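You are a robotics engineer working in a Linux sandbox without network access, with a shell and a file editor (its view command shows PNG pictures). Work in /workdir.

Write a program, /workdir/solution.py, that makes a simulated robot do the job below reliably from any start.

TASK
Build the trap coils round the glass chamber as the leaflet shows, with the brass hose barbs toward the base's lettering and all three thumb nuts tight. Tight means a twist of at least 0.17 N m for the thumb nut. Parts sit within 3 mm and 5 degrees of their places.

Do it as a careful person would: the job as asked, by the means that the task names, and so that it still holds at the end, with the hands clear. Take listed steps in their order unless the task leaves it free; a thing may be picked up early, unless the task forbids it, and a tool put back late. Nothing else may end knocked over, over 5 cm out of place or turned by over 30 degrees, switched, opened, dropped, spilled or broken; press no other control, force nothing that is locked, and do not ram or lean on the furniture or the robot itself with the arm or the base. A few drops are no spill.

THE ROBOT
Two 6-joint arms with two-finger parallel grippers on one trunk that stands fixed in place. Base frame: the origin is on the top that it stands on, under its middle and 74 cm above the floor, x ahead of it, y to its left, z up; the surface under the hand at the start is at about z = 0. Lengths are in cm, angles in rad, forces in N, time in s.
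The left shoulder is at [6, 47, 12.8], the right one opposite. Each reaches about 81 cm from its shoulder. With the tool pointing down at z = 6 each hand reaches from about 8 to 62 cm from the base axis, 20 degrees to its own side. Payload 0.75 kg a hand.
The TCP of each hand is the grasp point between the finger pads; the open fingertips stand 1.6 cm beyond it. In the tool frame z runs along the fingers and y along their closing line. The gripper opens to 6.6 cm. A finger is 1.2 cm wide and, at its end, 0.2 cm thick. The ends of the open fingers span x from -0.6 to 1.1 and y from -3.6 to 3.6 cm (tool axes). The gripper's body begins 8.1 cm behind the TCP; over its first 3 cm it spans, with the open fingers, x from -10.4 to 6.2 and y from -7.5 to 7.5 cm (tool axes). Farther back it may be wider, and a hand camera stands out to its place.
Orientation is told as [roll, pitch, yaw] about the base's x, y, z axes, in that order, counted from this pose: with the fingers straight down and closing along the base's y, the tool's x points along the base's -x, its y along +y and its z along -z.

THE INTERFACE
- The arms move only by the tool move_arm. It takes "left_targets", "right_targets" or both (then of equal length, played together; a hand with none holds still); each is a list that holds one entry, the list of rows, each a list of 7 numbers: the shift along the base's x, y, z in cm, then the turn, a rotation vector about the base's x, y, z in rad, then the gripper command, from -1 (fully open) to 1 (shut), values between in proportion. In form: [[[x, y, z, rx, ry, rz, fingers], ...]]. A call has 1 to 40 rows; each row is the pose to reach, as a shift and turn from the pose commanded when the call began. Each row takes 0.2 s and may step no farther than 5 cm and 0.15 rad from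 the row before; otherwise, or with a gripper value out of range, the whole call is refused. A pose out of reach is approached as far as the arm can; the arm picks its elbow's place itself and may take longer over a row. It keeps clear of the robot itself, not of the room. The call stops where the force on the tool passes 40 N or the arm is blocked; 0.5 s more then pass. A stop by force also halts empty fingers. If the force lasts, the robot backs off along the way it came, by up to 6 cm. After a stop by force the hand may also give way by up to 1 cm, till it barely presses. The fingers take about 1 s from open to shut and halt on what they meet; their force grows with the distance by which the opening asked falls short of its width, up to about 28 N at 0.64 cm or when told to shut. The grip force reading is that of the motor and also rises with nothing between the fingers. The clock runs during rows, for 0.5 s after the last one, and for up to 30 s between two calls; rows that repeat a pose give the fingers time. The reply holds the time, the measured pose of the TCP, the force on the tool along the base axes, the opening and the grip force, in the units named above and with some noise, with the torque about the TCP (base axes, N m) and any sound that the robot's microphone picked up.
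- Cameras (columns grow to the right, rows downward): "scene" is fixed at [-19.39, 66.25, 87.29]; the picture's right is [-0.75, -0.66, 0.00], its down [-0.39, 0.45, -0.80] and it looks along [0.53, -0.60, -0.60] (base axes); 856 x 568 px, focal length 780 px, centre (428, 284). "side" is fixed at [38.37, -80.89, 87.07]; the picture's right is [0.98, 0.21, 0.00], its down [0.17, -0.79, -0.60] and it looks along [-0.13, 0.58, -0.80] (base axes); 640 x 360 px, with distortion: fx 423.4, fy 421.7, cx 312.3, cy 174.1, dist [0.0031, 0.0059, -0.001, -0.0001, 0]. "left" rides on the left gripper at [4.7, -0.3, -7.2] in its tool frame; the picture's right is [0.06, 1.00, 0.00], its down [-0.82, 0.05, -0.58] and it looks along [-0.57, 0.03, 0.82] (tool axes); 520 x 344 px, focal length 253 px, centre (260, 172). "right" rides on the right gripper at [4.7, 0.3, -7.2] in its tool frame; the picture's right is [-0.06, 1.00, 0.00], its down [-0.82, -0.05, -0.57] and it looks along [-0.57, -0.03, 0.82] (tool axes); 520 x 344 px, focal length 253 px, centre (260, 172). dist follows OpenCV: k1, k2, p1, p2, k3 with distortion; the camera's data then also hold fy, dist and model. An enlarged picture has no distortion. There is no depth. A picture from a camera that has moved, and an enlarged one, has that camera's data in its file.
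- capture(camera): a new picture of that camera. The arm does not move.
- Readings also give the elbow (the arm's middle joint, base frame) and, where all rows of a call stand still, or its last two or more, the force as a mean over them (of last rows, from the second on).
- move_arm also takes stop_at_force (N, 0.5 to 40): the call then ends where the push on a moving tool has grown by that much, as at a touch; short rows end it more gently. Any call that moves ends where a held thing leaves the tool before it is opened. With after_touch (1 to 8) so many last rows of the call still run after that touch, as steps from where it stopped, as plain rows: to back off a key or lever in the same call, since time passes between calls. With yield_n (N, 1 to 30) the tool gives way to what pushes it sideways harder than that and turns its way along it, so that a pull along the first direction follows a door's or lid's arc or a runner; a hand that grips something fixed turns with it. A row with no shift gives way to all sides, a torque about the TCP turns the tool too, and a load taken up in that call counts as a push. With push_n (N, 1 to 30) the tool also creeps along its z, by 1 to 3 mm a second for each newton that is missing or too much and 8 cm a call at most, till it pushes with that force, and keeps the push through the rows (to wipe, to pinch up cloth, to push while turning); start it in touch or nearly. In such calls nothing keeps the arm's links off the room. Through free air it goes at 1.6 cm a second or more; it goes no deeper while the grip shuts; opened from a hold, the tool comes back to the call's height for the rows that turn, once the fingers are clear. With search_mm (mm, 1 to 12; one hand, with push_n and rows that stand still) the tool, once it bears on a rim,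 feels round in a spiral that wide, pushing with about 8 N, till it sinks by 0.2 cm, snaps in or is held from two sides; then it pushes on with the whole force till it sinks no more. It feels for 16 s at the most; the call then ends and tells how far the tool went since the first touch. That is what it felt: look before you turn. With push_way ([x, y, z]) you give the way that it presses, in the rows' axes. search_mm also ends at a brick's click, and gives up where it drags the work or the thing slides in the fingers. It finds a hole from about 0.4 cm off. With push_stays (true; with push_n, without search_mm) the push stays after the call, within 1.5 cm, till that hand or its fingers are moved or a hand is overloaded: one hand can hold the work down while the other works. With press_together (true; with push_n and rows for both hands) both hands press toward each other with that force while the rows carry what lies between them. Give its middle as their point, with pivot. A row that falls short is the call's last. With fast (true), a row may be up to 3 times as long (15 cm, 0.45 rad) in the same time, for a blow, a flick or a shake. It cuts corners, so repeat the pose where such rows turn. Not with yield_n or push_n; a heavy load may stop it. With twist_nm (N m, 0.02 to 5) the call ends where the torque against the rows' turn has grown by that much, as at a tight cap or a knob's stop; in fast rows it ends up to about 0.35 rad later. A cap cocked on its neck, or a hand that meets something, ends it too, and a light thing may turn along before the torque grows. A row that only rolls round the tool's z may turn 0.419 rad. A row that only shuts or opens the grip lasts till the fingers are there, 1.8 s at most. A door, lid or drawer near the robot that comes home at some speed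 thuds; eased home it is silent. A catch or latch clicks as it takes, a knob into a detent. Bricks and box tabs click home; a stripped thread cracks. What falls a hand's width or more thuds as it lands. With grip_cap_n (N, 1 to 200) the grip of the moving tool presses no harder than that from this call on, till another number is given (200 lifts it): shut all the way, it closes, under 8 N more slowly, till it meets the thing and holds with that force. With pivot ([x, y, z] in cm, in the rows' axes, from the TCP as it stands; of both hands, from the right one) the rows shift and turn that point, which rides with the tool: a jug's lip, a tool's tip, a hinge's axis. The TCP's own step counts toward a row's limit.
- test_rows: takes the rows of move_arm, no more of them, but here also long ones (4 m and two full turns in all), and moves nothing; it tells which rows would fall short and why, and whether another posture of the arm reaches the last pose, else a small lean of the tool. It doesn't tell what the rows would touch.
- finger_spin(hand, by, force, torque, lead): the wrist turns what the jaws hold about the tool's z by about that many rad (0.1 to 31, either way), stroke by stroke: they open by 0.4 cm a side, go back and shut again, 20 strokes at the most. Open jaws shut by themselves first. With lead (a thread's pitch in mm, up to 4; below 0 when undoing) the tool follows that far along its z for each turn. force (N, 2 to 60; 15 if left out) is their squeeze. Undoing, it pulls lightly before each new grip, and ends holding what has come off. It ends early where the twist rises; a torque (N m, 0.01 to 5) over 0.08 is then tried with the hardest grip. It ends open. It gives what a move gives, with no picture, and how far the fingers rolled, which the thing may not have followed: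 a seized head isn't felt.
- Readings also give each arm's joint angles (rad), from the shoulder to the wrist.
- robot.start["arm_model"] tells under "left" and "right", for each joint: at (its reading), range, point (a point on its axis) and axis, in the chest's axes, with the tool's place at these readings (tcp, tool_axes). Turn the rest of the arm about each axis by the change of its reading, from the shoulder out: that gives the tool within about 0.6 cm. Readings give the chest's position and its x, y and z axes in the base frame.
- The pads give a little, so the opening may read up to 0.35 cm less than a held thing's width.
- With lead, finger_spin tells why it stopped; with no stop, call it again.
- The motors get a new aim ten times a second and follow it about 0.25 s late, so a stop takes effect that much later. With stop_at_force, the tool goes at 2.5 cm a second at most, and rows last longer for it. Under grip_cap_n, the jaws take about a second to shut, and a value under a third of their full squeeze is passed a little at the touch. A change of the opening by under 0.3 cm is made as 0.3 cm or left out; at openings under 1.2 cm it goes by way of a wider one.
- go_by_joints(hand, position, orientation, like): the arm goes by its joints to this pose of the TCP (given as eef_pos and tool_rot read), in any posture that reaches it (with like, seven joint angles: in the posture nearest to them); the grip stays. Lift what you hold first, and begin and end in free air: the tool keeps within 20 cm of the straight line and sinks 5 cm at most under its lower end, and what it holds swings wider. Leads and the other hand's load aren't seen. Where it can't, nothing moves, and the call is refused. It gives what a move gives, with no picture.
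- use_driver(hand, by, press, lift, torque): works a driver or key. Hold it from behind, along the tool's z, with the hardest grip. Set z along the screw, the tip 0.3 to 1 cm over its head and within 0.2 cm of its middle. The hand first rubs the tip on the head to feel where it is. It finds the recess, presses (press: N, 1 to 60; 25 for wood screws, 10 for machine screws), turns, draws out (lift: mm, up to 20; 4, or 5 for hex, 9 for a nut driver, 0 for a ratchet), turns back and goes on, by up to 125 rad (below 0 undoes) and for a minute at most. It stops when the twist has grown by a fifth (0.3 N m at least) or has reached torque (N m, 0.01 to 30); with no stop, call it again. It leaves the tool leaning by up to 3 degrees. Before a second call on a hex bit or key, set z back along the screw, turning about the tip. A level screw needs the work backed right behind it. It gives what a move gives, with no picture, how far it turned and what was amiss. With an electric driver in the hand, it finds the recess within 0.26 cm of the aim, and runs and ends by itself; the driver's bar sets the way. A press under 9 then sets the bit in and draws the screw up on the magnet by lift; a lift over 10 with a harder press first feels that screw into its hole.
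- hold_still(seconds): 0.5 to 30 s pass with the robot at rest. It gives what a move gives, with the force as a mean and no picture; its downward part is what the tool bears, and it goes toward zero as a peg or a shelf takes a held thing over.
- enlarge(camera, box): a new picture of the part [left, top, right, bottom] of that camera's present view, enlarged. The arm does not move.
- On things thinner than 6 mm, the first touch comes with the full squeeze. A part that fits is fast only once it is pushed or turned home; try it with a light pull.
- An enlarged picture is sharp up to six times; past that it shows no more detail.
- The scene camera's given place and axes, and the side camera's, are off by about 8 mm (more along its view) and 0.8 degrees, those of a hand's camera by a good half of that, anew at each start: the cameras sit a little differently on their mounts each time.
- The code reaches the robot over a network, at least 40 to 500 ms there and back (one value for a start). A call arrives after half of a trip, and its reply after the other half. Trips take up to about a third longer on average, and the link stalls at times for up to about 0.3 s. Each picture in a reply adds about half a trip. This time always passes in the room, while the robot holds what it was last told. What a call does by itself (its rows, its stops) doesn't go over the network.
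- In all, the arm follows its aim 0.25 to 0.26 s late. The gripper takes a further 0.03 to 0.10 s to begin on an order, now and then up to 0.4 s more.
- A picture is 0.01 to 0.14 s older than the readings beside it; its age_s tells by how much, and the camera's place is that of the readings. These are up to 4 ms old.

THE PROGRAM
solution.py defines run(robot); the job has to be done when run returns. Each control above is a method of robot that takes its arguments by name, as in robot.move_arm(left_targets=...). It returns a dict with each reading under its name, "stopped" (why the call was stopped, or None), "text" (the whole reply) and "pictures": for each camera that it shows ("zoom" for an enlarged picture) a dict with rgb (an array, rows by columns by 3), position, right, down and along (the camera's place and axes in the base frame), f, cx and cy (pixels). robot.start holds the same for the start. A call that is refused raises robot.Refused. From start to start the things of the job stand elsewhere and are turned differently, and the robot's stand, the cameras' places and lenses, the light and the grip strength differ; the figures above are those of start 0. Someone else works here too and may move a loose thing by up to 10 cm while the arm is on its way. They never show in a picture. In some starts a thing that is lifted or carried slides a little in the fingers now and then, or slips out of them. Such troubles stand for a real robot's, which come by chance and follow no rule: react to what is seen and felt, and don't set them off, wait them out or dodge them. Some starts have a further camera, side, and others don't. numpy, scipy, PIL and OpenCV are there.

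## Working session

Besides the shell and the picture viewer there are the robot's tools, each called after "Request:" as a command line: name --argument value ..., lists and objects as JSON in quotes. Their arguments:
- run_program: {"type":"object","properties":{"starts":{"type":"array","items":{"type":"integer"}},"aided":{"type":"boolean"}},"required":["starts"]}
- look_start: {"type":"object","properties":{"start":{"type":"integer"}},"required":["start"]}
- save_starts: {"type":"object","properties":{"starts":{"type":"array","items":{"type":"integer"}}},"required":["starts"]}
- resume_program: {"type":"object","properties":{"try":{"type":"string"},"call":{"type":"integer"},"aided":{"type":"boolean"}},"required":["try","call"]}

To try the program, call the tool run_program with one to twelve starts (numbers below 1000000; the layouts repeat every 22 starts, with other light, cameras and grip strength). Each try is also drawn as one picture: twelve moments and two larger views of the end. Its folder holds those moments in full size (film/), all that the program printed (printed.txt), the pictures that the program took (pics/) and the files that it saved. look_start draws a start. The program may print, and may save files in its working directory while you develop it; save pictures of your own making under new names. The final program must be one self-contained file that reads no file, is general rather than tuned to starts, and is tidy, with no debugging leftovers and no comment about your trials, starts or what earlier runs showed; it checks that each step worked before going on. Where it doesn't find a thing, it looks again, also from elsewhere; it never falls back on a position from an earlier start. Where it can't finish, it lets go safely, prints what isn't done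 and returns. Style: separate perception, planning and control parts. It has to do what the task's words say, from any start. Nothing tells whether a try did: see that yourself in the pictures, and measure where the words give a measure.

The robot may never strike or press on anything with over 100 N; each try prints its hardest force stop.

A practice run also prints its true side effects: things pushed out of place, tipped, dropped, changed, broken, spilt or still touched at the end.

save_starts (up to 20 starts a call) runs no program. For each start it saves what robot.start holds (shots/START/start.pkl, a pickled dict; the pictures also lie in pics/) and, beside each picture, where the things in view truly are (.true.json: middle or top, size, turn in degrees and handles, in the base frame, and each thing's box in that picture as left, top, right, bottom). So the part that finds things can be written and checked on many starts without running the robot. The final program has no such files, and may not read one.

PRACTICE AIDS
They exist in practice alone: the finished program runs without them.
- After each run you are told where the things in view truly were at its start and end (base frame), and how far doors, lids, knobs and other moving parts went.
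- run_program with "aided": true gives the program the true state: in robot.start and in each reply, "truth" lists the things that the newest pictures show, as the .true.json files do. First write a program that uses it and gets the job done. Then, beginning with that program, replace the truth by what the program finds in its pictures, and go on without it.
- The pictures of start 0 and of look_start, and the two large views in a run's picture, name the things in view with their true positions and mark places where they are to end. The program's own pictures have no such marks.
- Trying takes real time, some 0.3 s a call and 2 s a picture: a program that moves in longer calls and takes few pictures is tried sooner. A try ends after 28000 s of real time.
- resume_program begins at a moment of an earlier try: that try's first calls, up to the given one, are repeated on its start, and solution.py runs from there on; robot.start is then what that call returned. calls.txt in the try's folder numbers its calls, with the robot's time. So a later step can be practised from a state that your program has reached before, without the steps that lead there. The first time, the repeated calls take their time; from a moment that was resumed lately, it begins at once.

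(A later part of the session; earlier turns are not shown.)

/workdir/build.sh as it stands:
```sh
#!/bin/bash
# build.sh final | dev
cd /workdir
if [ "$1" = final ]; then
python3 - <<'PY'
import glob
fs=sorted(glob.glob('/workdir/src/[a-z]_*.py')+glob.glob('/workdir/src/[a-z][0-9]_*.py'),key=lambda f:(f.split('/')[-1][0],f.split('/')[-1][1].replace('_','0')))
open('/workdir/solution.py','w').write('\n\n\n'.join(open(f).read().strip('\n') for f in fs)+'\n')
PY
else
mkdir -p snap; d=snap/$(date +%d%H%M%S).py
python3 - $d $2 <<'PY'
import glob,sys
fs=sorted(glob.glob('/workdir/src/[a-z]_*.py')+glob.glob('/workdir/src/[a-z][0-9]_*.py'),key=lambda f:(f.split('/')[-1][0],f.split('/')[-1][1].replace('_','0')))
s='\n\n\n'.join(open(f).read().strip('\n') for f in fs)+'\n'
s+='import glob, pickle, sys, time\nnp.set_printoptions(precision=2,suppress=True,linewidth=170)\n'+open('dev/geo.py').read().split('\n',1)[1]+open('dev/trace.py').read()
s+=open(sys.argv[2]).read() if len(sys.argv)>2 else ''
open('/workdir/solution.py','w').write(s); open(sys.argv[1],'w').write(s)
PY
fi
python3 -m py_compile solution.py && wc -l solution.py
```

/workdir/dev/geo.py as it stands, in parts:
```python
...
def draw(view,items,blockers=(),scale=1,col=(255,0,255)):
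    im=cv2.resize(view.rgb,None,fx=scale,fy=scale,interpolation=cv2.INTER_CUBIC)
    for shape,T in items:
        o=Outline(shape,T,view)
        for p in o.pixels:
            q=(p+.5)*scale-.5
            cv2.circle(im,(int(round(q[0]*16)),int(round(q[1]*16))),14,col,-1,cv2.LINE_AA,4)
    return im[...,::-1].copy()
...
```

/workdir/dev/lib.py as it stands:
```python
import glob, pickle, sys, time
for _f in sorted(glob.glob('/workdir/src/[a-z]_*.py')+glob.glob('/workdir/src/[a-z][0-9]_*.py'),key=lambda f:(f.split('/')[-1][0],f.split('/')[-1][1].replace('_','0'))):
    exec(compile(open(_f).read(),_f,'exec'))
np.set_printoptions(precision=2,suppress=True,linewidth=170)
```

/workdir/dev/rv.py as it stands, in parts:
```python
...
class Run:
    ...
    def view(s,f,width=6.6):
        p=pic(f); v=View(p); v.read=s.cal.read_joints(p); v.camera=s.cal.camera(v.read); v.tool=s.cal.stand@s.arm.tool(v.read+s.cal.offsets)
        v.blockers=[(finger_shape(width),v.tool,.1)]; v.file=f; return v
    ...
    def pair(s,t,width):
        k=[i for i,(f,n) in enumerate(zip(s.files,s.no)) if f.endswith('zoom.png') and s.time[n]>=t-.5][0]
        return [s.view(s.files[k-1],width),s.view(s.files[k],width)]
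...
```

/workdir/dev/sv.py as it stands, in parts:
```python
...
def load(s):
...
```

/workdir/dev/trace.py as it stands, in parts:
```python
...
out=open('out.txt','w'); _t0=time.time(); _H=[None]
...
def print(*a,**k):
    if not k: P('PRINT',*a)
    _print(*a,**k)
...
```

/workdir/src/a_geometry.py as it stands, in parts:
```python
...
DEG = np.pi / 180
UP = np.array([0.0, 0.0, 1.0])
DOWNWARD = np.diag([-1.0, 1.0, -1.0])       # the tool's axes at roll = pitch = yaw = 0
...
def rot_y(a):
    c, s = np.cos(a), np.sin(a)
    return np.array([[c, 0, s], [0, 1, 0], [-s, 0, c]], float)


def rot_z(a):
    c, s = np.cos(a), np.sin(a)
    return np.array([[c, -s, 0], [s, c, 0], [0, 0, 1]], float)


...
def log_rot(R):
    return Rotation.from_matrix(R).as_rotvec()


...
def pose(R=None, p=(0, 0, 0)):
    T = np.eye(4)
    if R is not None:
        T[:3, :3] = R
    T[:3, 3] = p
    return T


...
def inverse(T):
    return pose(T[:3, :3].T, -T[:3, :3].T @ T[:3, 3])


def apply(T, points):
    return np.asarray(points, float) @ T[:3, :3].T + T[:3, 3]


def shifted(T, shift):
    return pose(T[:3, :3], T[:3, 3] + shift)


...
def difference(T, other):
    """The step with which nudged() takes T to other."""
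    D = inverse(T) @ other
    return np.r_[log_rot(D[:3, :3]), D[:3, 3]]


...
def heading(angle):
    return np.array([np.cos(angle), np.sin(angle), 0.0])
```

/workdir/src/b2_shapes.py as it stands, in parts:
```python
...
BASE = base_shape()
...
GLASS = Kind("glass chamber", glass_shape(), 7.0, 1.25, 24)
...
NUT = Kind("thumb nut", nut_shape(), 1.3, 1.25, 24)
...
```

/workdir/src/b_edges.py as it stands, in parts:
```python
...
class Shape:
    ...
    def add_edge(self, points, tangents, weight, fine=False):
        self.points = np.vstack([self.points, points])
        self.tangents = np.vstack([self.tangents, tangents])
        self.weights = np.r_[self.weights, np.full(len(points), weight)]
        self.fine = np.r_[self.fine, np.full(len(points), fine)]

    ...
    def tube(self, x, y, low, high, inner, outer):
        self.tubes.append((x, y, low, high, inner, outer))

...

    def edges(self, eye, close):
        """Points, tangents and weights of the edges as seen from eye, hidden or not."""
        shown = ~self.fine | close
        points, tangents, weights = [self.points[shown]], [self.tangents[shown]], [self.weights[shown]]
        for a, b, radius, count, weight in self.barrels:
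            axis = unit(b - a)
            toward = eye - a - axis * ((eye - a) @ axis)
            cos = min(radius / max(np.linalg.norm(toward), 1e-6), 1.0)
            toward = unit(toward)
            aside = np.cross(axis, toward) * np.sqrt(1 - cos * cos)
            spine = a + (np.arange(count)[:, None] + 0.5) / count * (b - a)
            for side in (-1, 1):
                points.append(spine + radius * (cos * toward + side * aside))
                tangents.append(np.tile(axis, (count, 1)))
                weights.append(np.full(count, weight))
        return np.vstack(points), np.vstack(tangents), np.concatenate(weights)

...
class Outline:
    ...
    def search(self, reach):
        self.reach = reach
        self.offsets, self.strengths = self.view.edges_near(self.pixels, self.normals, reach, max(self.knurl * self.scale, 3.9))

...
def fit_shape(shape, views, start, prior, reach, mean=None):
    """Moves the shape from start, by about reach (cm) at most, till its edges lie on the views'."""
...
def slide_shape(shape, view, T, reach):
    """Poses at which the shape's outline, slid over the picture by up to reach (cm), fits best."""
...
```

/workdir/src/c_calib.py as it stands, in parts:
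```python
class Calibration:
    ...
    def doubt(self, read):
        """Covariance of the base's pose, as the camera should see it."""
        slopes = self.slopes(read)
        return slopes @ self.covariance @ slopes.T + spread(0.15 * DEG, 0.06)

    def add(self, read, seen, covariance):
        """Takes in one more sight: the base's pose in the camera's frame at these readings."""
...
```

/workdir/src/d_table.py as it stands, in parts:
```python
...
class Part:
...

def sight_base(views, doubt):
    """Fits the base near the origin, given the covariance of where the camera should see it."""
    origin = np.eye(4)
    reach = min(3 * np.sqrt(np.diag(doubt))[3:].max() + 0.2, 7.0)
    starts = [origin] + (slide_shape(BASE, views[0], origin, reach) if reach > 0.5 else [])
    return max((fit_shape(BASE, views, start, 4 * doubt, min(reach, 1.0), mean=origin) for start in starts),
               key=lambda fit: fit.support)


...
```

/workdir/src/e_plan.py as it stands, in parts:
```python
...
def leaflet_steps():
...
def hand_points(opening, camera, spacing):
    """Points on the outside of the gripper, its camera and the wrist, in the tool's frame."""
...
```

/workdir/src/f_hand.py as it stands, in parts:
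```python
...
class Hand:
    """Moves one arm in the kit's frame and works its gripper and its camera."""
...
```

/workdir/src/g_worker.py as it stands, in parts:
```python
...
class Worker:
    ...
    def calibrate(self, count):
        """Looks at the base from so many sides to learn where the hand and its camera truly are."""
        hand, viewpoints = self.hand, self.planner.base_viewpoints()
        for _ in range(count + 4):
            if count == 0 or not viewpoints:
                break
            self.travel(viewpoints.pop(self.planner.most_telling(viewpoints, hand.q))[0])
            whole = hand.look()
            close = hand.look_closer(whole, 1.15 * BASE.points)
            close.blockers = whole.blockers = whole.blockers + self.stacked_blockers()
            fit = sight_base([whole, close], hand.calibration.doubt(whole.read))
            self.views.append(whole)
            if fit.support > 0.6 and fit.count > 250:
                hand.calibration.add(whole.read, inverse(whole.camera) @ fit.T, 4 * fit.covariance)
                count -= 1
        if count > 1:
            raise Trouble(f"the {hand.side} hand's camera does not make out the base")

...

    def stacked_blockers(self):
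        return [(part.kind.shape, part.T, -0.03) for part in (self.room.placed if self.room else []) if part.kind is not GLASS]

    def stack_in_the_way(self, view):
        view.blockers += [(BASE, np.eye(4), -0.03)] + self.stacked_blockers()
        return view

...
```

Request:
run_program --starts '[7]'

```text
start 7: the program ran to its end; ended at 18 s after 29 calls; force stops 0; side effects: none; picture: runs/026_start7/film.png
truly, at the start (base frame, cm): cooling plate middle [21.3, 1.7, 0.5], turned 11.0 degrees; magnet coil middle [41.8, 3.4, 0.9], turned -89.0 degrees; cooling plate middle [28.7, -46.6, 0.5], turned 93.0 degrees; magnet coil middle [48.3, -53.1, 0.9], turned -173.0 degrees; glass trap chamber middle [34.7, -7.2, 3.5], turned -124.0 degrees; spacer middle [19.2, -12.4, 1.8], turned 37.0 degrees; spacer middle [11.4, 1.5, 1.8], turned -4.0 degrees; spacer middle [43.9, -6.3, 1.8], turned 78.0 degrees; thumb nut middle [34.4, -34.6, 0.7], turned 1.0 degrees; thumb nut middle [17.4, -23.6, 0.7], turned 161.0 degrees; thumb nut middle [27.4, -8.6, 0.7], turned 177.0 degrees; narrow shield tube middle [45.8, 50.3, 4.5], turned -90.0 degrees; heater sleeve middle [35.8, 47.8, 2.9], turned -90.0 degrees; wide shield lid middle [28.8, 57.3, 0.8], turned -90.0 degrees; leaflet middle [62.2, 35.3, 13.3], turned -90.0 degrees; copper solenoid middle [36.8, 21.8, 3.8], turned -90.0 degrees
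truly, at the end (base frame, cm): cooling plate middle [21.3, 1.7, 0.5], turned 11.0 degrees; magnet coil middle [41.8, 3.4, 0.9], turned -89.0 degrees; cooling plate middle [28.7, -46.6, 0.5], turned 93.0 degrees; magnet coil middle [48.3, -53.1, 0.9], turned -173.0 degrees; glass trap chamber middle [34.7, -7.2, 3.5], turned -124.0 degrees; spacer middle [19.2, -12.4, 1.8], turned 37.0 degrees; spacer middle [11.4, 1.5, 1.8], turned -4.0 degrees; spacer middle [43.9, -6.3, 1.8], turned 78.0 degrees; thumb nut middle [34.4, -34.6, 0.7], turned 1.0 degrees; thumb nut middle [17.4, -23.6, 0.7], turned 161.0 degrees; thumb nut middle [27.4, -8.6, 0.7], turned 177.0 degrees; swab tube middle [31.3, -66.0, 4.9], turned -90.0 degrees; lens brush middle [23.8, -66.0, 5.2], turned -90.0 degrees; narrow shield tube middle [45.8, 50.3, 4.5], turned -90.0 degrees; heater sleeve middle [35.8, 47.8, 2.9], turned -90.0 degrees; dropper bottle middle [38.3, -66.0, 4.5], turned -90.0 degrees
```

```bash
cd /workdir && cat runs/026_start7/out.txt | cut -c1-520
```

```text
[0] (11.8, 9, 20, 11, 0) [  0. -14. 134.   0.  81. -11.] right hand would fall short: row 1 (row 1: the arm would meet the robot's body; short by 1.3 cm and 0.017 rad; no clear posture reaches the last pose from here)
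[0] {'stopped': None, 'right hand would fall short': "row 1 (row 1: the arm would meet the robot's body; short by 1.3 cm and 0.017 rad; no clear posture reaches the last pose from here)", 'pictures': {}}
[0] (11.8, 2, 20, 11, 0) [  0.  -2. 141.   0.  61. -11.] right hand would fall short: row 1 (row 1: the arm would meet the robot's body; short by 1.6 cm and 0.017 rad; no clear posture reaches the last pose from here)
[0] (11.8, 2, 30, 11, 0) [  0.   7. 136.   0.  67. -11.] right hand would fall short: row 1 (row 1: the arm would meet the robot's body; short by 1.5 cm and 0.017 rad; no clear posture reaches the last pose from here)
[0] (11.8, 9, 30, 11, 0) [  0.  -6. 130.   0.  86. -11.] right hand would fall short: row 1 (row 1: the arm would meet the robot's body; short by 1.0 cm and 0.017 rad; no clear posture reaches the last pose from here)
[0] (13.5, 9, 20, 0, 0) [  0. -11. 131.   0.  80.   0.] every row is in reach
[0] (13.5, 2, 20, 0, 0) [  0.   1. 138.   0.  61.   0.] every row is in reach
[0] (16, 9, 0, 0, 0) [  0. -22. 136.   0.  66.   0.] every row is in reach
[0] (14, 9, 0, 0, 0) [  0. -27. 139.   0.  68.   0.] every row is in reach
[0] (12, 9, 0, 0, 0) [  0. -32. 141.   0.  71.   0.] every row is in reach
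[0] (14, 2, 0, 0, 0) [  0. -15. 148.   0.  47.   0.] every row is in reach
[0] (12, 2, 0, 0, 0) [  0. -21. 151.   0.  50.   0.] right hand would fall short: row 1 (row 1: the arm would meet the robot's body; short by 2.9 cm and 0.0 rad; no clear posture reaches the last pose from here; it does with the tool turned by [-0.367, 0.367, 0.0] rad about the base axes)
[0] (14, 9, 0, 90, 0) [  0. -27. 139.   0.  68. -90.] right hand would fall short: row 1 (row 1: the arm would meet the robot's body; short by 1.0 cm and 0.052 rad; no clear posture reaches the last pose from here; it does with the tool turned by [0.0, 0.524, 0.0] rad about the base axes)
[0] (16, 9, 0, 90, 0) [  0. -22. 136.   0.  66. -90.] every row is in reach
[0] (16, 9, 0, 170, 0) [   0.  -22.  136.    0.   66. -170.] every row is in reach
[0] (19, 9, 0, 170, 0) [   0.  -15.  131.    0.   63. -170.] every row is in reach
[0] (12, 9, 20, 0, 60) [ 60. -14. 133.   0.  81.   0.] right hand would fall short: row 1 (row 1: the arm would meet the robot's body; short by 1.4 cm and 0.052 rad; no clear posture reaches the last pose from here; it does with the tool turned by [0.14, -0.489, 0.122] rad about the base axes)
[0] (12, 2, 20, 0, 60) [ 60.  -2. 141.   0.  61.   0.] every row is in reach
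[0] (14, 2, 0, 0, 60) [ 60. -15. 148.   0.  47.   0.] every row is in reach
[0] (16, 2, 0, 0, 90) [ 90. -10. 145.   0.  46.  -0.] every row is in reach
[0] (20, 2, 0, 0, 90) [ 90.  -2. 137.   0.  45.  -0.] every row is in reach
[0] (30, 2, 0, 0, 90) [ 90.  15. 118.   0.  47.  -0.] every row is in reach
[0] (40, 2, 0, 0, 90) [90. 30. 95.  0. 55.  0.] every row is in reach
[0] (14, 20, 0, 0, 0) [  0. -31. 119.   0.  92.   0.] every row is in reach
[0] (14, 30, 0, 0, 0) [  0. -28.  98.   0. 110.   0.] every row is in reach
[13] [ 17. -47.   9.] [ 18.28 -46.22   9.89] [  2.6 -14.7 131.8   0.7  82.4   2.4] ["right hand out of reach, approached as far as the arm can: row 19 (row 19: the arm would meet the robot's body; short by 0.4 cm and 0.0 rad)", "right joints allow a turn about the tool's z of: [2.967, -2.967]"] {'stopped': None, 'right hand out of reach, approached as far as the arm can': "row 19 (row 19: the arm would meet the robot's body; short by 0.4 cm and 0.0 rad)", "right joints allow a turn about the tool's z of": [2.967, -
[14] [ 16. -47.   9.] [ 18.26 -46.23   9.87] [  2.7 -14.7 131.8   0.6  82.3   2.5] ["right hand out of reach, approached as far as the arm can: row 2 (row 2: the arm would meet the robot's body; short by 0.5 cm and 0.0 rad)", "right joints allow a turn about the tool's z of: [2.967, -2.967]"] {'stopped': None, 'right hand out of reach, approached as far as the arm can': "row 2 (row 2: the arm would meet the robot's body; short by 0.5 cm and 0.0 rad)", "right joints allow a turn about the tool's z of": [2.967, -2.96
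[15] [ 14. -47.   9.] [ 18.26 -46.23   9.85] [  2.7 -14.7 131.8   0.6  82.3   2.5] ["right hand out of reach, approached as far as the arm can: row 1 (row 1: the arm would meet the robot's body; short by 0.5 cm and 0.0 rad)", "right joints allow a turn about the tool's z of: [2.967, -2.967]"] {'stopped': None, 'right hand out of reach, approached as far as the arm can': "row 1 (row 1: the arm would meet the robot's body; short by 0.5 cm and 0.0 rad)", "right joints allow a turn about the tool's z of": [2.967, -2.96
[16] [ 14. -47.   9.] [ 18.24 -46.24   9.84] [  2.6 -14.7 131.9   0.6  82.3   2.5] ["right joints allow a turn about the tool's z of: [2.967, -2.967]"] {'stopped': None, "right joints allow a turn about the tool's z of": [2.967, -2.967], 'pictures': {}}
[18] [ 25. -47.  12.] [ 28.66 -46.41  12.28] [  1.4   3.9 110.2   0.2  85.8   1.4] ["right joints allow a turn about the tool's z of: [2.967, -2.967]"] {'stopped': None, "right joints allow a turn about the tool's z of": [2.967, -2.967], 'pictures': {}}
```

```bash
cd /workdir && cat > dev/exp_reach.py <<'E'
import re
def run(robot):
    h=Hand(robot,'right',np.eye(4)); D=[]
    def rows(Ts): return [[[float(v) for v in np.r_[T[:3,3]-h.command[:3,3],log_rot(T[:3,:3]@h.command[:3,:3].T),0]] for T in Ts]]
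    for w,lean,roll,z in itertools.product((-30,0,25,50,75,95),(-20,0,20,38),(0,50,100,150,-75),(2,9,16)):
        R=rot_z(w*DEG)@rot_y(lean*DEG)@rot_z(roll*DEG)@DOWNWARD; rs=np.r_[30,22-np.arange(38)*.4]
        Ts=[pose(R,np.array([6,-47,z])+r*heading(w*DEG)) for r in rs]
        Ts=[pose(rot_z(w*DEG)@DOWNWARD,np.array([6,-47,25])+32*heading(w*DEG))]+Ts
        t=robot.test_rows(right_targets=rows(Ts))['text']; m=re.search(r'\(row (\d+): ([^;]*);',t)
        D.append((w,lean,roll,z,Ts[int(m.group(1))-1] if m else None,int(m.group(1)) if m else 0,m.group(2) if m else ''))
    pickle.dump(D,open('reach.pkl','wb'))
E
./build.sh dev dev/exp_reach.py
```

```text
2227 solution.py
```

Request:
run_program --starts '[7]'

```text
start 7: the program ran to its end; ended at 123 s after 360 calls; force stops 0; side effects: none; picture: runs/027_start7/film.png
truly, at the start (base frame, cm): cooling plate middle [21.3, 1.7, 0.5], turned 11.0 degrees; magnet coil middle [41.8, 3.4, 0.9], turned -89.0 degrees; cooling plate middle [28.7, -46.6, 0.5], turned 93.0 degrees; magnet coil middle [48.3, -53.1, 0.9], turned -173.0 degrees; glass trap chamber middle [34.7, -7.2, 3.5], turned -124.0 degrees; spacer middle [19.2, -12.4, 1.8], turned 37.0 degrees; spacer middle [11.4, 1.5, 1.8], turned -4.0 degrees; spacer middle [43.9, -6.3, 1.8], turned 78.0 degrees; thumb nut middle [34.4, -34.6, 0.7], turned 1.0 degrees; thumb nut middle [17.4, -23.6, 0.7], turned 161.0 degrees; thumb nut middle [27.4, -8.6, 0.7], turned 177.0 degrees; narrow shield tube middle [45.8, 50.3, 4.5], turned -90.0 degrees; heater sleeve middle [35.8, 47.8, 2.9], turned -90.0 degrees; wide shield lid middle [28.8, 57.3, 0.8], turned -90.0 degrees; leaflet middle [62.2, 35.3, 13.3], turned -90.0 degrees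; copper solenoid middle [36.8, 21.8, 3.8], turned -90.0 degrees
truly, at the end (base frame, cm): cooling plate middle [21.3, 1.7, 0.5], turned 11.0 degrees; magnet coil middle [41.8, 3.4, 0.9], turned -89.0 degrees; cooling plate middle [28.7, -46.6, 0.5], turned 93.0 degrees; magnet coil middle [48.3, -53.1, 0.9], turned -173.0 degrees; glass trap chamber middle [34.7, -7.2, 3.5], turned -124.0 degrees; spacer middle [19.2, -12.4, 1.8], turned 37.0 degrees; spacer middle [11.4, 1.5, 1.8], turned -4.0 degrees; spacer middle [43.9, -6.3, 1.8], turned 78.0 degrees; thumb nut middle [34.4, -34.6, 0.7], turned 1.0 degrees; thumb nut middle [17.4, -23.6, 0.7], turned 161.0 degrees; thumb nut middle [27.4, -8.6, 0.7], turned 177.0 degrees; narrow shield tube middle [45.8, 50.3, 4.5], turned -90.0 degrees; heater sleeve middle [35.8, 47.8, 2.9], turned -90.0 degrees; wide shield lid middle [28.8, 57.3, 0.8], turned -90.0 degrees; leaflet middle [62.2, 35.3, 13.3], turned -90.0 degrees; copper solenoid middle [36.8, 21.8, 3.8], turned -90.0 degrees
```

```bash
cd /workdir && python3 - <<'E'
import pickle,numpy as np,collections
D=pickle.load(open('runs/027_start7/reach.pkl','rb'))
print(collections.Counter(d[6] for d in D))
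for z in (2,9,16):
  for lean in (-20,0,20,38):
    print(z,lean,' | '.join(' '.join((f"{np.hypot(d[4][0,3]-6,d[4][1,3]+47):4.1f}" if d[5] else '  - ')+('' if 'body' in d[6] or not d[5] else '*') for d in D if d[0]==w and d[1]==lean and d[3]==z) for w in (-30,0,25,50,75,95)))
E
```

```text
Counter({"the arm would meet the robot's body": 208, '': 104, 'joint 6 at its end (1 is at the shoulder)': 48})
2 -20 20.0 20.0 22.0 22.0 22.0 | 19.2 20.0 20.8 22.0 20.8 | 20.0 20.0 22.0 22.0 21.2 | 20.0 18.8 21.6 30.0* 21.6 | 18.4 19.6 20.4 30.0* 20.0 | 19.2 20.0 30.0* 30.0* 21.2
2 0 12.8 17.6 17.6 15.6 17.6 | 13.2 16.8 16.8 16.0 16.8 | 13.2 17.6 17.6 14.8 17.6 | 13.6 16.8 17.2 30.0* 17.2 | 12.8 16.4 16.4 30.0* 16.4 | 13.2 17.2 30.0* 30.0* 17.2
2 20 11.2 15.6 15.6 13.6 16.0 | 11.6 14.8 14.8 14.0 14.8 | 11.6 15.6 15.6 12.8 15.6 | 11.6 14.8 15.2 30.0* 15.6 | 11.2 14.4 14.4 30.0* 14.4 | 30.0 15.2 30.0* 30.0* 15.2
2 38 10.8 14.4 14.8 12.8 14.8 | 11.2 13.6 14.0 12.8 14.0 | 11.2 14.4 14.8 12.4 14.8 | 11.2 14.0 14.8 30.0* 14.8 | 10.8 13.2 13.6 30.0* 13.2 | 30.0 30.0 30.0* 30.0* 14.4
9 -20 11.6 16.0 16.4 15.2 16.8 | 11.6 14.8 15.2 15.2 15.6 | 11.6 15.6 16.0 15.2 16.0 | 12.0 14.8 16.0 30.0* 16.0 | 11.2 15.2 15.2 30.0* 15.2 | 12.0 16.0 30.0* 30.0* 16.4
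9 0 11.6 14.8 15.2 13.2 15.6 | 11.6 14.0 14.4 13.2 14.4 | 12.0 14.8 15.2 12.8 15.2 | 12.0 14.0 15.2 30.0* 15.2 | 11.2 14.0 14.0 30.0* 13.6 | 11.6 14.8 30.0* 30.0* 14.8
9 20 12.0 14.8 15.2 13.2 15.2 | 12.0 14.0 14.4 13.2 14.4 | 12.4 14.8 14.4 12.8 14.4 | 12.4 14.0 14.8 30.0* 14.4 | 11.6 13.6 13.6 30.0* 13.6 | 12.0 14.4 30.0* 30.0* 14.8
9 38 12.4 10.4  9.6 13.2 10.0 | 12.4 10.4 10.0 12.8 10.0 | 12.4 10.0 10.0 12.0 10.0 | 12.8 11.2 10.0 30.0* 10.0 | 12.0 12.4 10.0 30.0* 10.0 | 30.0 13.6 30.0* 30.0* 10.0
16 -20   -    -    -    -    -  |   -    -    -    -    -  |   -    -    -    -    -  |   -    -    -  30.0*   -  |   -    -    -  30.0*   -  |   -    -  30.0* 30.0*   - 
16 0   -    -    -    -    -  |   -    -    -    -    -  |   -    -    -    -    -  |   -    -    -  30.0*   -  |   -    -    -  30.0*   -  |   -    -  30.0* 30.0*   - 
16 20   -    -    -    -    -  |   -    -    -    -    -  |   -    -    -    -    -  |   -    -    -  30.0*   -  |   -    -    -  30.0*   -  |   -    -  30.0* 30.0*   - 
16 38   -    -    -    -    -  |   -    -    -    -    -  |   -    -    -    -    -  |   -    -    -  30.0*   -  |   -    -    -  30.0*   -  |   -    -  30.0* 30.0*   - 
```

```bash
cd /workdir && cat > dev/body.py <<'E'
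exec(open('/workdir/dev/geo.py').read())
D=[d for d in pickle.load(open('/workdir/runs/027_start7/reach.pkl','rb')) if 'body' in d[6] and d[5]>2]
pts=hand_points(3.3,(4.7,.3,-7.2),1.0)
P=[apply(d[4],pts)-(6,-47,0) for d in D]
res=[]
for R in np.arange(2,12,1.):
  for H in np.arange(4,22,1.):
    g=[]
    for p in P:
        a=np.hypot(p[:,0],p[:,1])-R; b=p[:,2]-H
        g.append(np.where(np.minimum(a,b)>0,np.hypot(a,b),np.maximum(a,b)).min())
    g=np.array(g); res.append((np.percentile(g,95)-np.percentile(g,10),R,H,g.min(),np.median(g),g.max(),g))
res.sort(key=lambda r:r[0])
for r in res[:6]: print(np.round(r[:6],2))
g=res[0][6]
for z in(2,9):
  for lean in(-20,0,20,38): print(z,lean,[round(float(np.mean([x for x,d in zip(g,D) if d[1]==lean and d[3]==z and d[2]==roll])),1) for roll in (0,50,100,150,-75)])
E
python3 dev/body.py
```

```text
[ 2.36 11.    9.   -1.76  0.22  1.97]
[ 2.57 10.    8.   -0.76  1.28  3.35]
[ 2.66 11.   10.   -1.97 -0.06  1.84]
[ 2.67 11.    8.   -1.71  0.33  2.59]
[2.72 9.   7.   0.24 2.45 4.75]
[ 2.77 10.    9.   -0.97  1.04  2.86]
2 -20 [-0.2, -0.2, -0.1, -1.8, -0.2]
2 0 [-0.3, 0.5, 0.3, 0.8, 0.1]
2 20 [-0.8, 0.3, 0.1, 0.9, -0.0]
2 38 [-1.5, 0.4, 0.9, -0.1, 0.8]
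9 -20 [-0.1, 0.8, 1.2, 2.0, 1.2]
9 0 [-0.2, 0.8, 1.2, 0.7, 1.1]
9 20 [-0.2, 0.9, 1.2, 0.5, 1.0]
9 38 [-0.1, -0.7, -0.8, -0.1, -0.8]
```

```bash
cd /workdir && awk '/CK.*thumb nut 1/,/END/' runs/025_start3/out.txt | grep -vE "sight|push miss|slide miss|BACK_OFF|LOOK_R|stacked" | cut -c1-190 | tail -32; echo; awk '/CK.*thumb nut 3/,/END/' runs/025_start7/out.txt | grep -vE "push miss|slide miss|BACK_OFF|stacked" | cut -c1-150 | head -30
```

```text
[1349] TAKE right thumb nut [-13.26 -33.42] cost 0.98 lean 30 part in tool [0.35 0.   0.56] q [  7.   9. 135. -21.  62. -24.] end [-27.   -0.    1.3]
[1354]   locate 0.76 171 [-13.29 -33.41   1.37] moved [-0.03  0.01] -55.9 tilt 178 low 0.03 d86
[1357]   locate 0.80 167 [-13.3  -33.42   1.36] moved [-0.03 -0.01] -168.9 tilt 178 low 0.02 d87
[1366]   held 0.75 174 [-1.94 -0.38  1.01] [-0.01 -0.05  0.02] at [-13.26 -33.38   5.39] tilt 178.3 w 2.35 d88
[1366] SET_DOWN right
[1374]   held 0.63 195 [ 0.64 -1.8   0.98] [0.01 0.02 0.  ] at [-27.    -0.09   3.3 ] tilt 178.1 w 2.35 d89
[1383]   TRUTH [('thumb ', array([-25.7,  -0.2,   0.9]), 180)] believed [-26.95   0.07   0.65] 180
[1387]   locate 0.74 197 [-26.88  -0.     1.29] moved [ 0.07 -0.07] -143.2 tilt 167 low -0.25 d90
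[1387] PRINT thumb nut 1: there is no free way to take a thumb nut
[1458] MAP thu0.98[-27.  -0.] thu0.54[ 5. 45.]/90
[1458] TAKE right thumb nut [-26.87  -0.02] cost 0.00 lean 0 part in tool [0.2 0.  1.9] q [ 89.  13. 121.  -0.  46.  -2.] end [ 5.2  0.  10.7]
[1474]   locate 0.71 194 [-26.9    0.03  -0.22] moved [-0.04  0.04] -0.0 tilt 0 low -0.22 d92
[1474] PRINT thumb nut 1: the thumb nut lies the other way up
[1480] TAKE left thumb nut [ 4.54 45.49] cost 2.83 lean 29 part in tool [0.9  0.   1.51] q [-43.  17. 124.  61.  22. 118.] end [-20.56  17.32   1.21]
[1489]   locate 0.19 208 [ 4.2  45.61  1.21] moved [-0.35  0.12] -4.5 tilt 87 low 0.03 d93
[1489] PRINT thumb nut 1: the thumb nut is not where it was seen
[1566] MAP thu0.98[-27.  -0.]
[1566] TAKE right thumb nut [-26.85  -0.04] cost 0.00 lean 0 part in tool [0.2 0.  1.9] q [ 88.  13. 121.  -0.  46.  -2.] end [ 5.2  0.  10.7]
[1581]   locate 0.69 195 [-26.88   0.02  -0.21] moved [-0.03  0.07] -0.0 tilt 0 low -0.21 d95
[1581] PRINT thumb nut 1: the thumb nut lies the other way up
[1581] TAKE right thumb nut [-26.88   0.06] cost 0.24 lean 0 part in tool [0.3 0.  0.4] q [ 89.  14. 120.  -0.  46.  -2.] end [-27.    4.    1.3]
[1585]   locate 0.67 193 [-26.85  -0.02   1.35] moved [ 0.03 -0.08] 33.0 tilt 166 low -0.20 d96
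[1589]   locate 0.87 181 [-26.88   0.05   1.33] moved [-0.03  0.07] 3.8 tilt 179 low 0.00 d97
[1598]   held 0.87 174 [ 0.26  0.99 -0.01] [-0.04  0.03 -0.01] at [-26.86   0.26   5.34] tilt 179.1 w 2.35 d98
[1598] SET_DOWN right
[1602]   held 0.81 177 [-0.31 -0.75  0.01] [-0.01 -0.01  0.02] at [-26.93   3.86   3.23] tilt 179.3 w 2.35 d99
[1612]   TRUTH [] believed [-27.     3.91   0.65] 180
[1614]   locate 0.71 195 [-27.     3.73   1.31] moved [-0.01 -0.18] -65.0 tilt 167 low -0.23 d100
[1614] PRINT thumb nut 1: there is no free way to take a thumb nut
[1614] PRINT Stopping: the thumb nut 1 could not be placed
[1622] PRINT Not done: place the thumb nut 1; place the thumb nut 2; place the thumb nut 3; tighten thumb nut 1; tighten thumb nut 2; tighten thumb nut 3
[1622] END calls 854 cpu 142

[1638] CK 776 thumb nut 3
[1638] PRINT thumb nut 3: no thumb nut is to be seen on the table
[1652] LOOK_ROUND right
[1719] MAP thu0.56[ 3. 45.]/90
[1730] LOOK_ROUND left
[1802]   sight 0.33 318 [ 1.84  0.13 -3.02] [-1.23  2.07 -0.84] tip [-1.21  1.69 -0.85]
[1806]   travel short [-0.02 -0.68 -0.11] [-0.41  0.34  0.9 ] clock: 1806.2 left_eef_pos: [32.46, -14.34, 16.78] left_tool_rot: [-0.341, 0.594, 1.369]
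[1806]   sight 0.29 348 [ 1.29  2.21 -3.56] [-1.02  1.88 -0.31] tip [-0.57  1.6  -0.32]
[1820]   sight 0.27 345 [ 0.36  1.64 -3.79] [-1.4   1.61 -0.18] tip [-1.06  1.52 -0.19]
[1824]   sight 0.33 317 [ 3.43  0.29 -3.7 ] [-1.66  1.96 -0.43] tip [-1.62  1.25 -0.45]
[1828]   sight 0.36 391 [ 0.76  1.99 -3.9 ] [-1.13  1.96 -0.11] tip [-0.73  1.79 -0.11]
[1832]   sight 0.49 390 [-2.95 -2.77 -3.98] [-1.43  1.63  1.16] tip [-1.98  2.26  1.13]
[1832] PRINT thumb nut 3: the left hand's camera does not make out the base
[1852] LOOK_ROUND right
[1920] MAP thu0.76[ 4. 44.]/90
[1932] LOOK_ROUND left
[2003]   sight 0.29 356 [-0.91  1.63 -3.2 ] [-1.21  2.02 -0.62] tip [-0.87  2.2  -0.62]
[2007]   sight 0.32 337 [ 1.09  1.84 -3.53] [-0.99  1.88 -0.4 ] tip [-0.62  1.64 -0.41]
[2020]   sight 0.37 346 [-0.47 -1.8  -4.18] [-2.08  1.67  0.03] tip [-2.45  1.78  0.02]
[2024]   sight 0.32 338 [-0.68  1.8  -3.9 ] [-1.65  1.84 -0.09] tip [-1.27  1.97 -0.09]
[2028]   sight 0.37 392 [ 1.08  1.98 -3.95] [-1.13  1.98 -0.2 ] tip [-0.73  1.74 -0.21]
[2032]   sight 0.48 390 [-2.99 -2.9  -4.02] [-1.45  1.64  0.98] tip [-2.03  2.28  0.95]
[2032] PRINT thumb nut 3: the left hand's camera does not make out the base
[2052] LOOK_ROUND right
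[2121] MAP
[2121] PRINT thumb nut 3: no thumb nut is to be seen on the table
[2138] LOOK_ROUND right
[2206] MAP thu0.58[ 3. 45.]/90
[2218] LOOK_ROUND left
[2289]   travel short [ 0.14 -0.07  0.41] [ 0.38  0.09 -0.59] clock: 2288.7 left_eef_pos: [36.62, -12.23, 18.33] left_tool_rot: [-0.009, 0.752, 1.569]
```

```bash
cd /workdir && cat > dev/t1.py <<'E'
exec(open('/workdir/dev/rv.py').read())
r=Run('025_start7','left'); r.cal.values=np.zeros(18)
ims=[]
placed=[(s.kind.shape,s.T,-.03) for s in leaflet_steps()[:10] if s.kind is not GLASS]
for t in (1802,1806,1820,1832):
    vs=r.pair(t,6.6)
    for v in vs: v.blockers=vs[0].blockers[:1]+placed
    f=sight_base(vs,r.cal.doubt(vs[0].read)); print(f.support,f.count,difference(np.eye(4),f.T)*np.r_[[57.3]*3,1,1,1])
    ims.append(draw(vs[1],[(BASE,f.T)]))
cv2.imwrite('pics/t.png',np.vstack([np.hstack(ims[:2]),np.hstack(ims[2:])]))
E
python3 dev/t1.py; grep -h -A3 "LOOK_ROUND left" runs/02[0-3]*/out.txt | grep -E "sight|LOOK" | cut -c1-80 | head -30
```

```text
0.3295668549905838 318.6 [ 1.84  0.13 -3.02 -1.23  2.07 -0.84]
0.294353683003726 348.9 [ 1.29  2.21 -3.56 -1.02  1.88 -0.31]
0.2718587145338738 345.4 [ 0.36  1.64 -3.79 -1.4   1.61 -0.18]
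0.488348271446863 390.5 [-2.95 -2.77 -3.99 -1.43  1.63  1.16]
[654] LOOK_ROUND left
[730]   sight 0.54 518 [-2.84  2.57  4.38] [ 0.22 -0.2   1.53] tip [0.73 0.41 1.
[734]   sight 0.49 482 [-0.17  3.65  4.02] [-0.18  0.17  0.44] tip [0.57 0.23 0.
[748]   sight 0.79 483 [-3.23  6.7   3.66] [-0.45  0.35 -0.45] tip [ 0.91  1.06 
[440] LOOK_ROUND left
[509]   sight 0.77 430 [ 4.09 -3.41  0.36] [ 1.25 -0.42 -1.01] tip [ 0.55 -1.27 
[517]   sight 0.70 500 [-1.69 -0.99 -0.25] [ 0.29 -0.88  1.01] tip [ 0.08 -0.53 
[461] LOOK_ROUND left
[536]   sight 0.70 489 [ 1.58 -1.42 -4.4 ] [ 0.3   1.64 -0.19] tip [-0.    1.33 
[544]   sight 0.69 443 [1.88 1.13 0.42] [-0.64  0.82 -1.16] tip [-0.41  0.43 -1.
[341] LOOK_ROUND left
[406]   sight 0.55 486 [0.52 0.22 0.83] [-0.64 -1.25 -0.94] tip [-0.59 -1.35 -0.
[409]   sight 0.75 488 [ 0.91 -2.23  0.82] [-0.12 -1.56 -1.23] tip [-0.58 -1.75 
[434] LOOK_ROUND left
[506]   sight 0.72 447 [0.05 1.73 1.06] [ 1.68 -1.82 -0.18] tip [ 2.04 -1.83 -0.
[516]   sight 0.80 451 [-0.25 -0.49  0.48] [ 0.29 -0.44  0.44] tip [ 0.18 -0.39 
[276] LOOK_ROUND left
[339]   sight 0.90 539 [-0.41 -1.24  1.47] [ 0.39  1.18 -0.83] tip [ 0.13  1.26 
[347]   sight 0.79 589 [-1.43 -0.08 -0.88] [-0.31 -1.05  0.52] tip [-0.32 -0.76 
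[452] LOOK_ROUND left
[548] LOOK_ROUND left
[443] LOOK_ROUND left
[478] LOOK_ROUND left
```

View /workdir/pics/t.png

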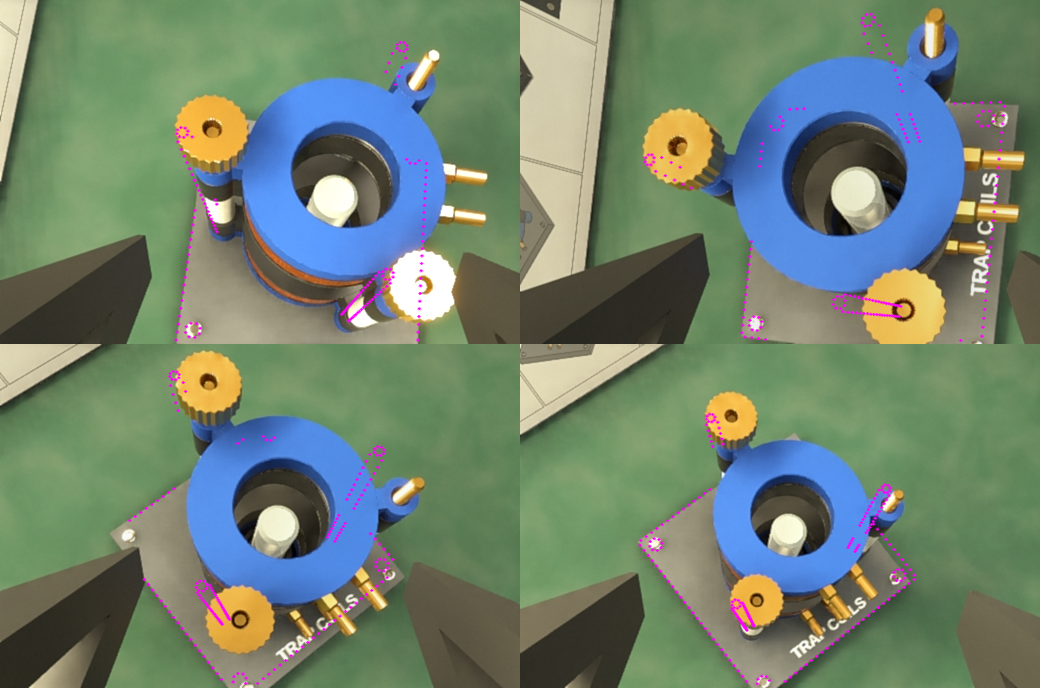

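```bash
cd /workdir && python3 - <<'E'
def sub(p,a,b,n=1):
    s=open(p).read(); assert s.count(a)>=1,(p,a); open(p,'w').write(s.replace(a,b) if n==0 else s.replace(a,b,n))
sub('src/b_edges.py','''    def edges(self, eye, close):''','''    def include(self, other, shift):
        """Adds another shape, moved by shift."""
        self.add_edge(other.points + shift, other.tangents, other.weights, other.fine)
        self.barrels += [(a + shift, b + shift, *rest) for a, b, *rest in other.barrels]
        self.tubes += [(*(np.array(tube[:4]) + shift[[0, 1, 2, 2]]), *tube[4:]) for tube in other.tubes]
        self.hulls += [(normals, offsets + normals @ shift) for normals, offsets in other.hulls]

    def edges(self, eye, close):''')
sub('src/d_table.py','''def sight_base(views, doubt):
    """Fits the base near the origin, given the covariance of where the camera should see it."""
    origin = np.eye(4)
    reach = min(3 * np.sqrt(np.diag(doubt))[3:].max() + 0.2, 7.0)
    starts = [origin] + (slide_shape(BASE, views[0], origin, reach) if reach > 0.5 else [])
    return max((fit_shape(BASE, views, start, 4 * doubt, min(reach, 1.0), mean=origin) for start in starts),''','''def sight_base(views, doubt, stacked=()):
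    """Fits the base, and the parts stacked on it, given the covariance of where the camera should see it."""
    origin, shape = np.eye(4), copy.deepcopy(BASE)
    for part in stacked:
        shape.include(part.kind.shape, part.T[:3, 3])
    reach = min(3 * np.sqrt(np.diag(doubt))[3:].max() + 0.2, 7.0)
    starts = [origin] + (slide_shape(shape, views[0], origin, reach) if reach > 0.5 else [])
    return max((fit_shape(shape, views, start, 4 * doubt, min(reach, 1.0), mean=origin) for start in starts),''')
sub('src/g_worker.py','''            close.blockers = whole.blockers = whole.blockers + self.stacked_blockers()
            fit = sight_base([whole, close], hand.calibration.doubt(whole.read))''','''            fit = sight_base([whole, close], hand.calibration.doubt(whole.read), self.stacked())''')
sub('src/g_worker.py','''    def stacked_blockers(self):
        return [(part.kind.shape, part.T, -0.03) for part in (self.room.placed if self.room else []) if part.kind is not GLASS]

    def stack_in_the_way(self, view):
        view.blockers += [(BASE, np.eye(4), -0.03)] + self.stacked_blockers()
''','''    def stacked(self):
        """The parts on the base that a camera does not see through."""
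        return [part for part in (self.room.placed if self.room else []) if part.kind is not GLASS]

    def stack_in_the_way(self, view):
        view.blockers += [(BASE, np.eye(4), -0.03)] + [(part.kind.shape, part.T, -0.03) for part in self.stacked()]
''')
E
./build.sh final; cat > dev/t1.py <<'E'
exec(open('/workdir/dev/rv.py').read())
import sys
for name in sorted(glob.glob('runs/02[0-5]*')):
    log=open(name+'/out.txt').read().split('\n')
    ks=[i for i,l in enumerate(log) if 'LOOK_ROUND left' in l]
    if not ks or not any('sight' in l for l in log[ks[0]:ks[0]+3]): continue
    try: r=Run(name[5:],'left')
    except Exception as e: continue
    cal=r.cal; cal.values=np.zeros(18)
    n=len([l for l in log[:ks[0]] if ' CK ' in l])-1
    placed=[Part(s.kind,s.T) for s in leaflet_steps()[:n] if s.kind is not GLASS]
    o=[]
    ts=[(float(l[1:].split(']')[0]),l.split()[2]) for l in log[ks[0]:ks[0]+12] if 'sight' in l][:6]
    for t,old in ts:
        vs=r.pair(t,6.6); t0=time.process_time()
        f=sight_base(vs,cal.doubt(vs[0].read),placed); o.append(f'{old}>{f.support:.2f}')
        if f.support>.6: cal.add(vs[0].read,inverse(vs[0].camera)@f.T,4*f.covariance)
    print(name,n,*o,f'{time.process_time()-t0:.1f}s',difference(np.eye(4),f.T)*np.r_[[57.3]*3,1,1,1])
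E
python3 dev/t1.py
```

```text
2071 solution.py
runs/021_start10 5 0.54>0.68 0.49>0.72 0.79>0.75 0.66>0.65 0.71>0.69 0.82>0.73 0.1s [-0.16  0.12  0.06  0.02 -0.02  0.  ]
runs/021_start12 5 0.77>0.71 0.70>0.70 0.74>0.63 0.77>0.73 0.79>0.72 0.77>0.64 0.1s [ 0.15  0.    0.08  0.08 -0.01  0.03]
runs/021_start2 5 0.70>0.68 0.69>0.66 0.77>0.66 0.78>0.72 0.77>0.66 0.79>0.69 0.1s [ 0.02  0.03 -0.06 -0.02 -0.    0.04]
runs/021_start3 4 0.55>0.70 0.75>0.67 0.67>0.64 0.77>0.64 0.79>0.70 0.72>0.63 0.1s [-0.08  0.03 -0.12 -0.03  0.03 -0.  ]
runs/021_start8 5 0.72>0.70 0.80>0.69 0.77>0.66 0.73>0.68 0.81>0.72 0.82>0.72 0.1s [-0.   -0.03 -0.03  0.04 -0.02  0.02]
runs/021_start9 1 0.90>0.85 0.79>0.76 0.80>0.76 0.84>0.84 0.80>0.77 0.79>0.74 0.1s [ 0.01 -0.06 -0.02 -0.01 -0.    0.01]
runs/024_start14 2 0.80>0.75 0.76>0.73 0.83>0.72 0.81>0.75 0.79>0.75 0.81>0.71 0.1s [-0.02  0.04  0.01 -0.01 -0.   -0.  ]
runs/024_start3 2 0.57>0.73 0.80>0.71 0.70>0.65 0.75>0.64 0.83>0.72 0.78>0.67 0.1s [-0.01 -0.01  0.    0.02  0.01  0.03]
runs/024_start7 2 0.75>0.76 0.70>0.63 0.73>0.64 0.81>0.75 0.75>0.65 0.74>0.65 0.1s [ 0.01 -0.05  0.01 -0.01  0.04  0.02]
runs/025_start3 3 0.55>0.71 0.79>0.71 0.71>0.69 0.75>0.65 0.80>0.73 0.74>0.65 0.1s [ 0.   -0.12  0.01  0.02  0.02  0.04]
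runs/025_start7 10 0.33>0.25 0.29>0.55 0.27>0.23 0.33>0.26 0.36>0.40 0.49>0.59 0.7s [ 1.79 -4.81 -3.83 -1.38  1.71  0.64]
```

```bash
cd /workdir && cat > dev/t2.py <<'E'
exec(open('/workdir/dev/rv.py').read())
r=Run('025_start7','left'); r.cal.values=np.zeros(18)
placed=[Part(s.kind,shifted(s.T,.57*UP*(s.kind is NUT))) for s in leaflet_steps()[:10] if s.kind is not GLASS]
origin, shape = np.eye(4), copy.deepcopy(BASE)
for part in placed: shape.include(part.kind.shape, part.T[:3, 3])
for t in (1802,1806,1820,1824,1828,1832,2003,2007,2020):
    vs=r.pair(t,6.6); doubt=r.cal.doubt(vs[0].read); reach=min(3 * np.sqrt(np.diag(doubt))[3:].max() + 0.2, 7.0)
    starts=[origin]+slide_shape(shape,vs[0],origin,reach); o=[]
    for rs in ((1.,),(1.,1.),(2.,),(2.,1.),(.5,),(3.,)):
        fs=[]
        for s in starts:
            for k in rs: f=fit_shape(shape,vs,s,4*doubt,k,mean=origin); s=f.T
            fs.append(f)
        f=max(fs,key=lambda f:f.support); o.append(f'{f.support:.2f}')
    print(t,round(reach,1),*o,(difference(np.eye(4),f.T)*np.r_[[57.3]*3,1,1,1]).round(1),[s[:3,3].round(1) for s in starts[1:]])
E
python3 dev/t2.py
```

```text
1802 7.0 0.28 0.66 0.66 0.66 0.17 0.65 [ 0.1 -5.2 -3.  -1.3  2.  -0.5] [array([-2.5,  2.7, -0.3]), array([-3.1,  4.9, -0.6]), array([-3. ,  4.2, -0.5])]
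1806 7.0 0.67 0.67 0.67 0.67 0.32 0.66 [ 0.6 -5.  -3.9 -1.6  1.8  0.2] [array([-2.4,  1.6, -0.6]), array([-1.8,  1.1, -0.5]), array([-0.8,  0.4, -0.2])]
1820 7.0 0.14 0.20 0.35 0.71 0.12 0.70 [ 1.6 -5.  -4.2 -2.   1.6  0.5] [array([-3.4,  1.5, -0.5]), array([-4.2,  3.1, -0.7]), array([-3.1,  3. , -0.6])]
1824 7.0 0.26 0.67 0.67 0.67 0.15 0.67 [ 0.9 -5.3 -3.7 -1.8  1.9 -0. ] [array([-3.1,  2.3,  0.1]), array([-1.6, -0.6,  0.5]), array([-1. ,  2.8, -0.5])]
1828 7.0 0.68 0.68 0.68 0.68 0.29 0.68 [ 0.9 -5.2 -3.2 -1.2  1.9  0. ] [array([-2.3,  2.2, -0. ]), array([-2.9,  4.9, -0.6]), array([-1. , -0.5,  0.4])]
1832 7.0 0.33 0.69 0.69 0.69 0.26 0.69 [ 1.6 -5.  -3.8 -1.4  1.7  0.7] [array([-2.4,  1.6, -0.4]), array([-2. ,  3.3, -0.6]), array([-0.7, -1.9,  0.2])]
2003 7.0 0.27 0.66 0.67 0.66 0.18 0.67 [ 0.1 -5.2 -3.  -1.3  2.  -0.5] [array([-2.4,  2.7, -0.3]), array([-3. ,  4.2, -0.5]), array([-1.4, -0.1,  0.1])]
2007 7.0 0.32 0.66 0.66 0.66 0.29 0.66 [ 0.6 -5.  -3.9 -1.6  1.8  0.2] [array([-2.6,  1.7, -0.7]), array([-3.6,  3.4, -1. ]), array([5. , 0.2, 1.2])]
2020 7.0 0.35 0.71 0.71 0.71 0.16 0.71 [ 1.6 -5.  -4.3 -2.   1.6  0.5] [array([-3.3,  1.4, -0.4]), array([-1.9,  0.9, -0.3]), array([-4.2,  3.2, -0.7])]
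```

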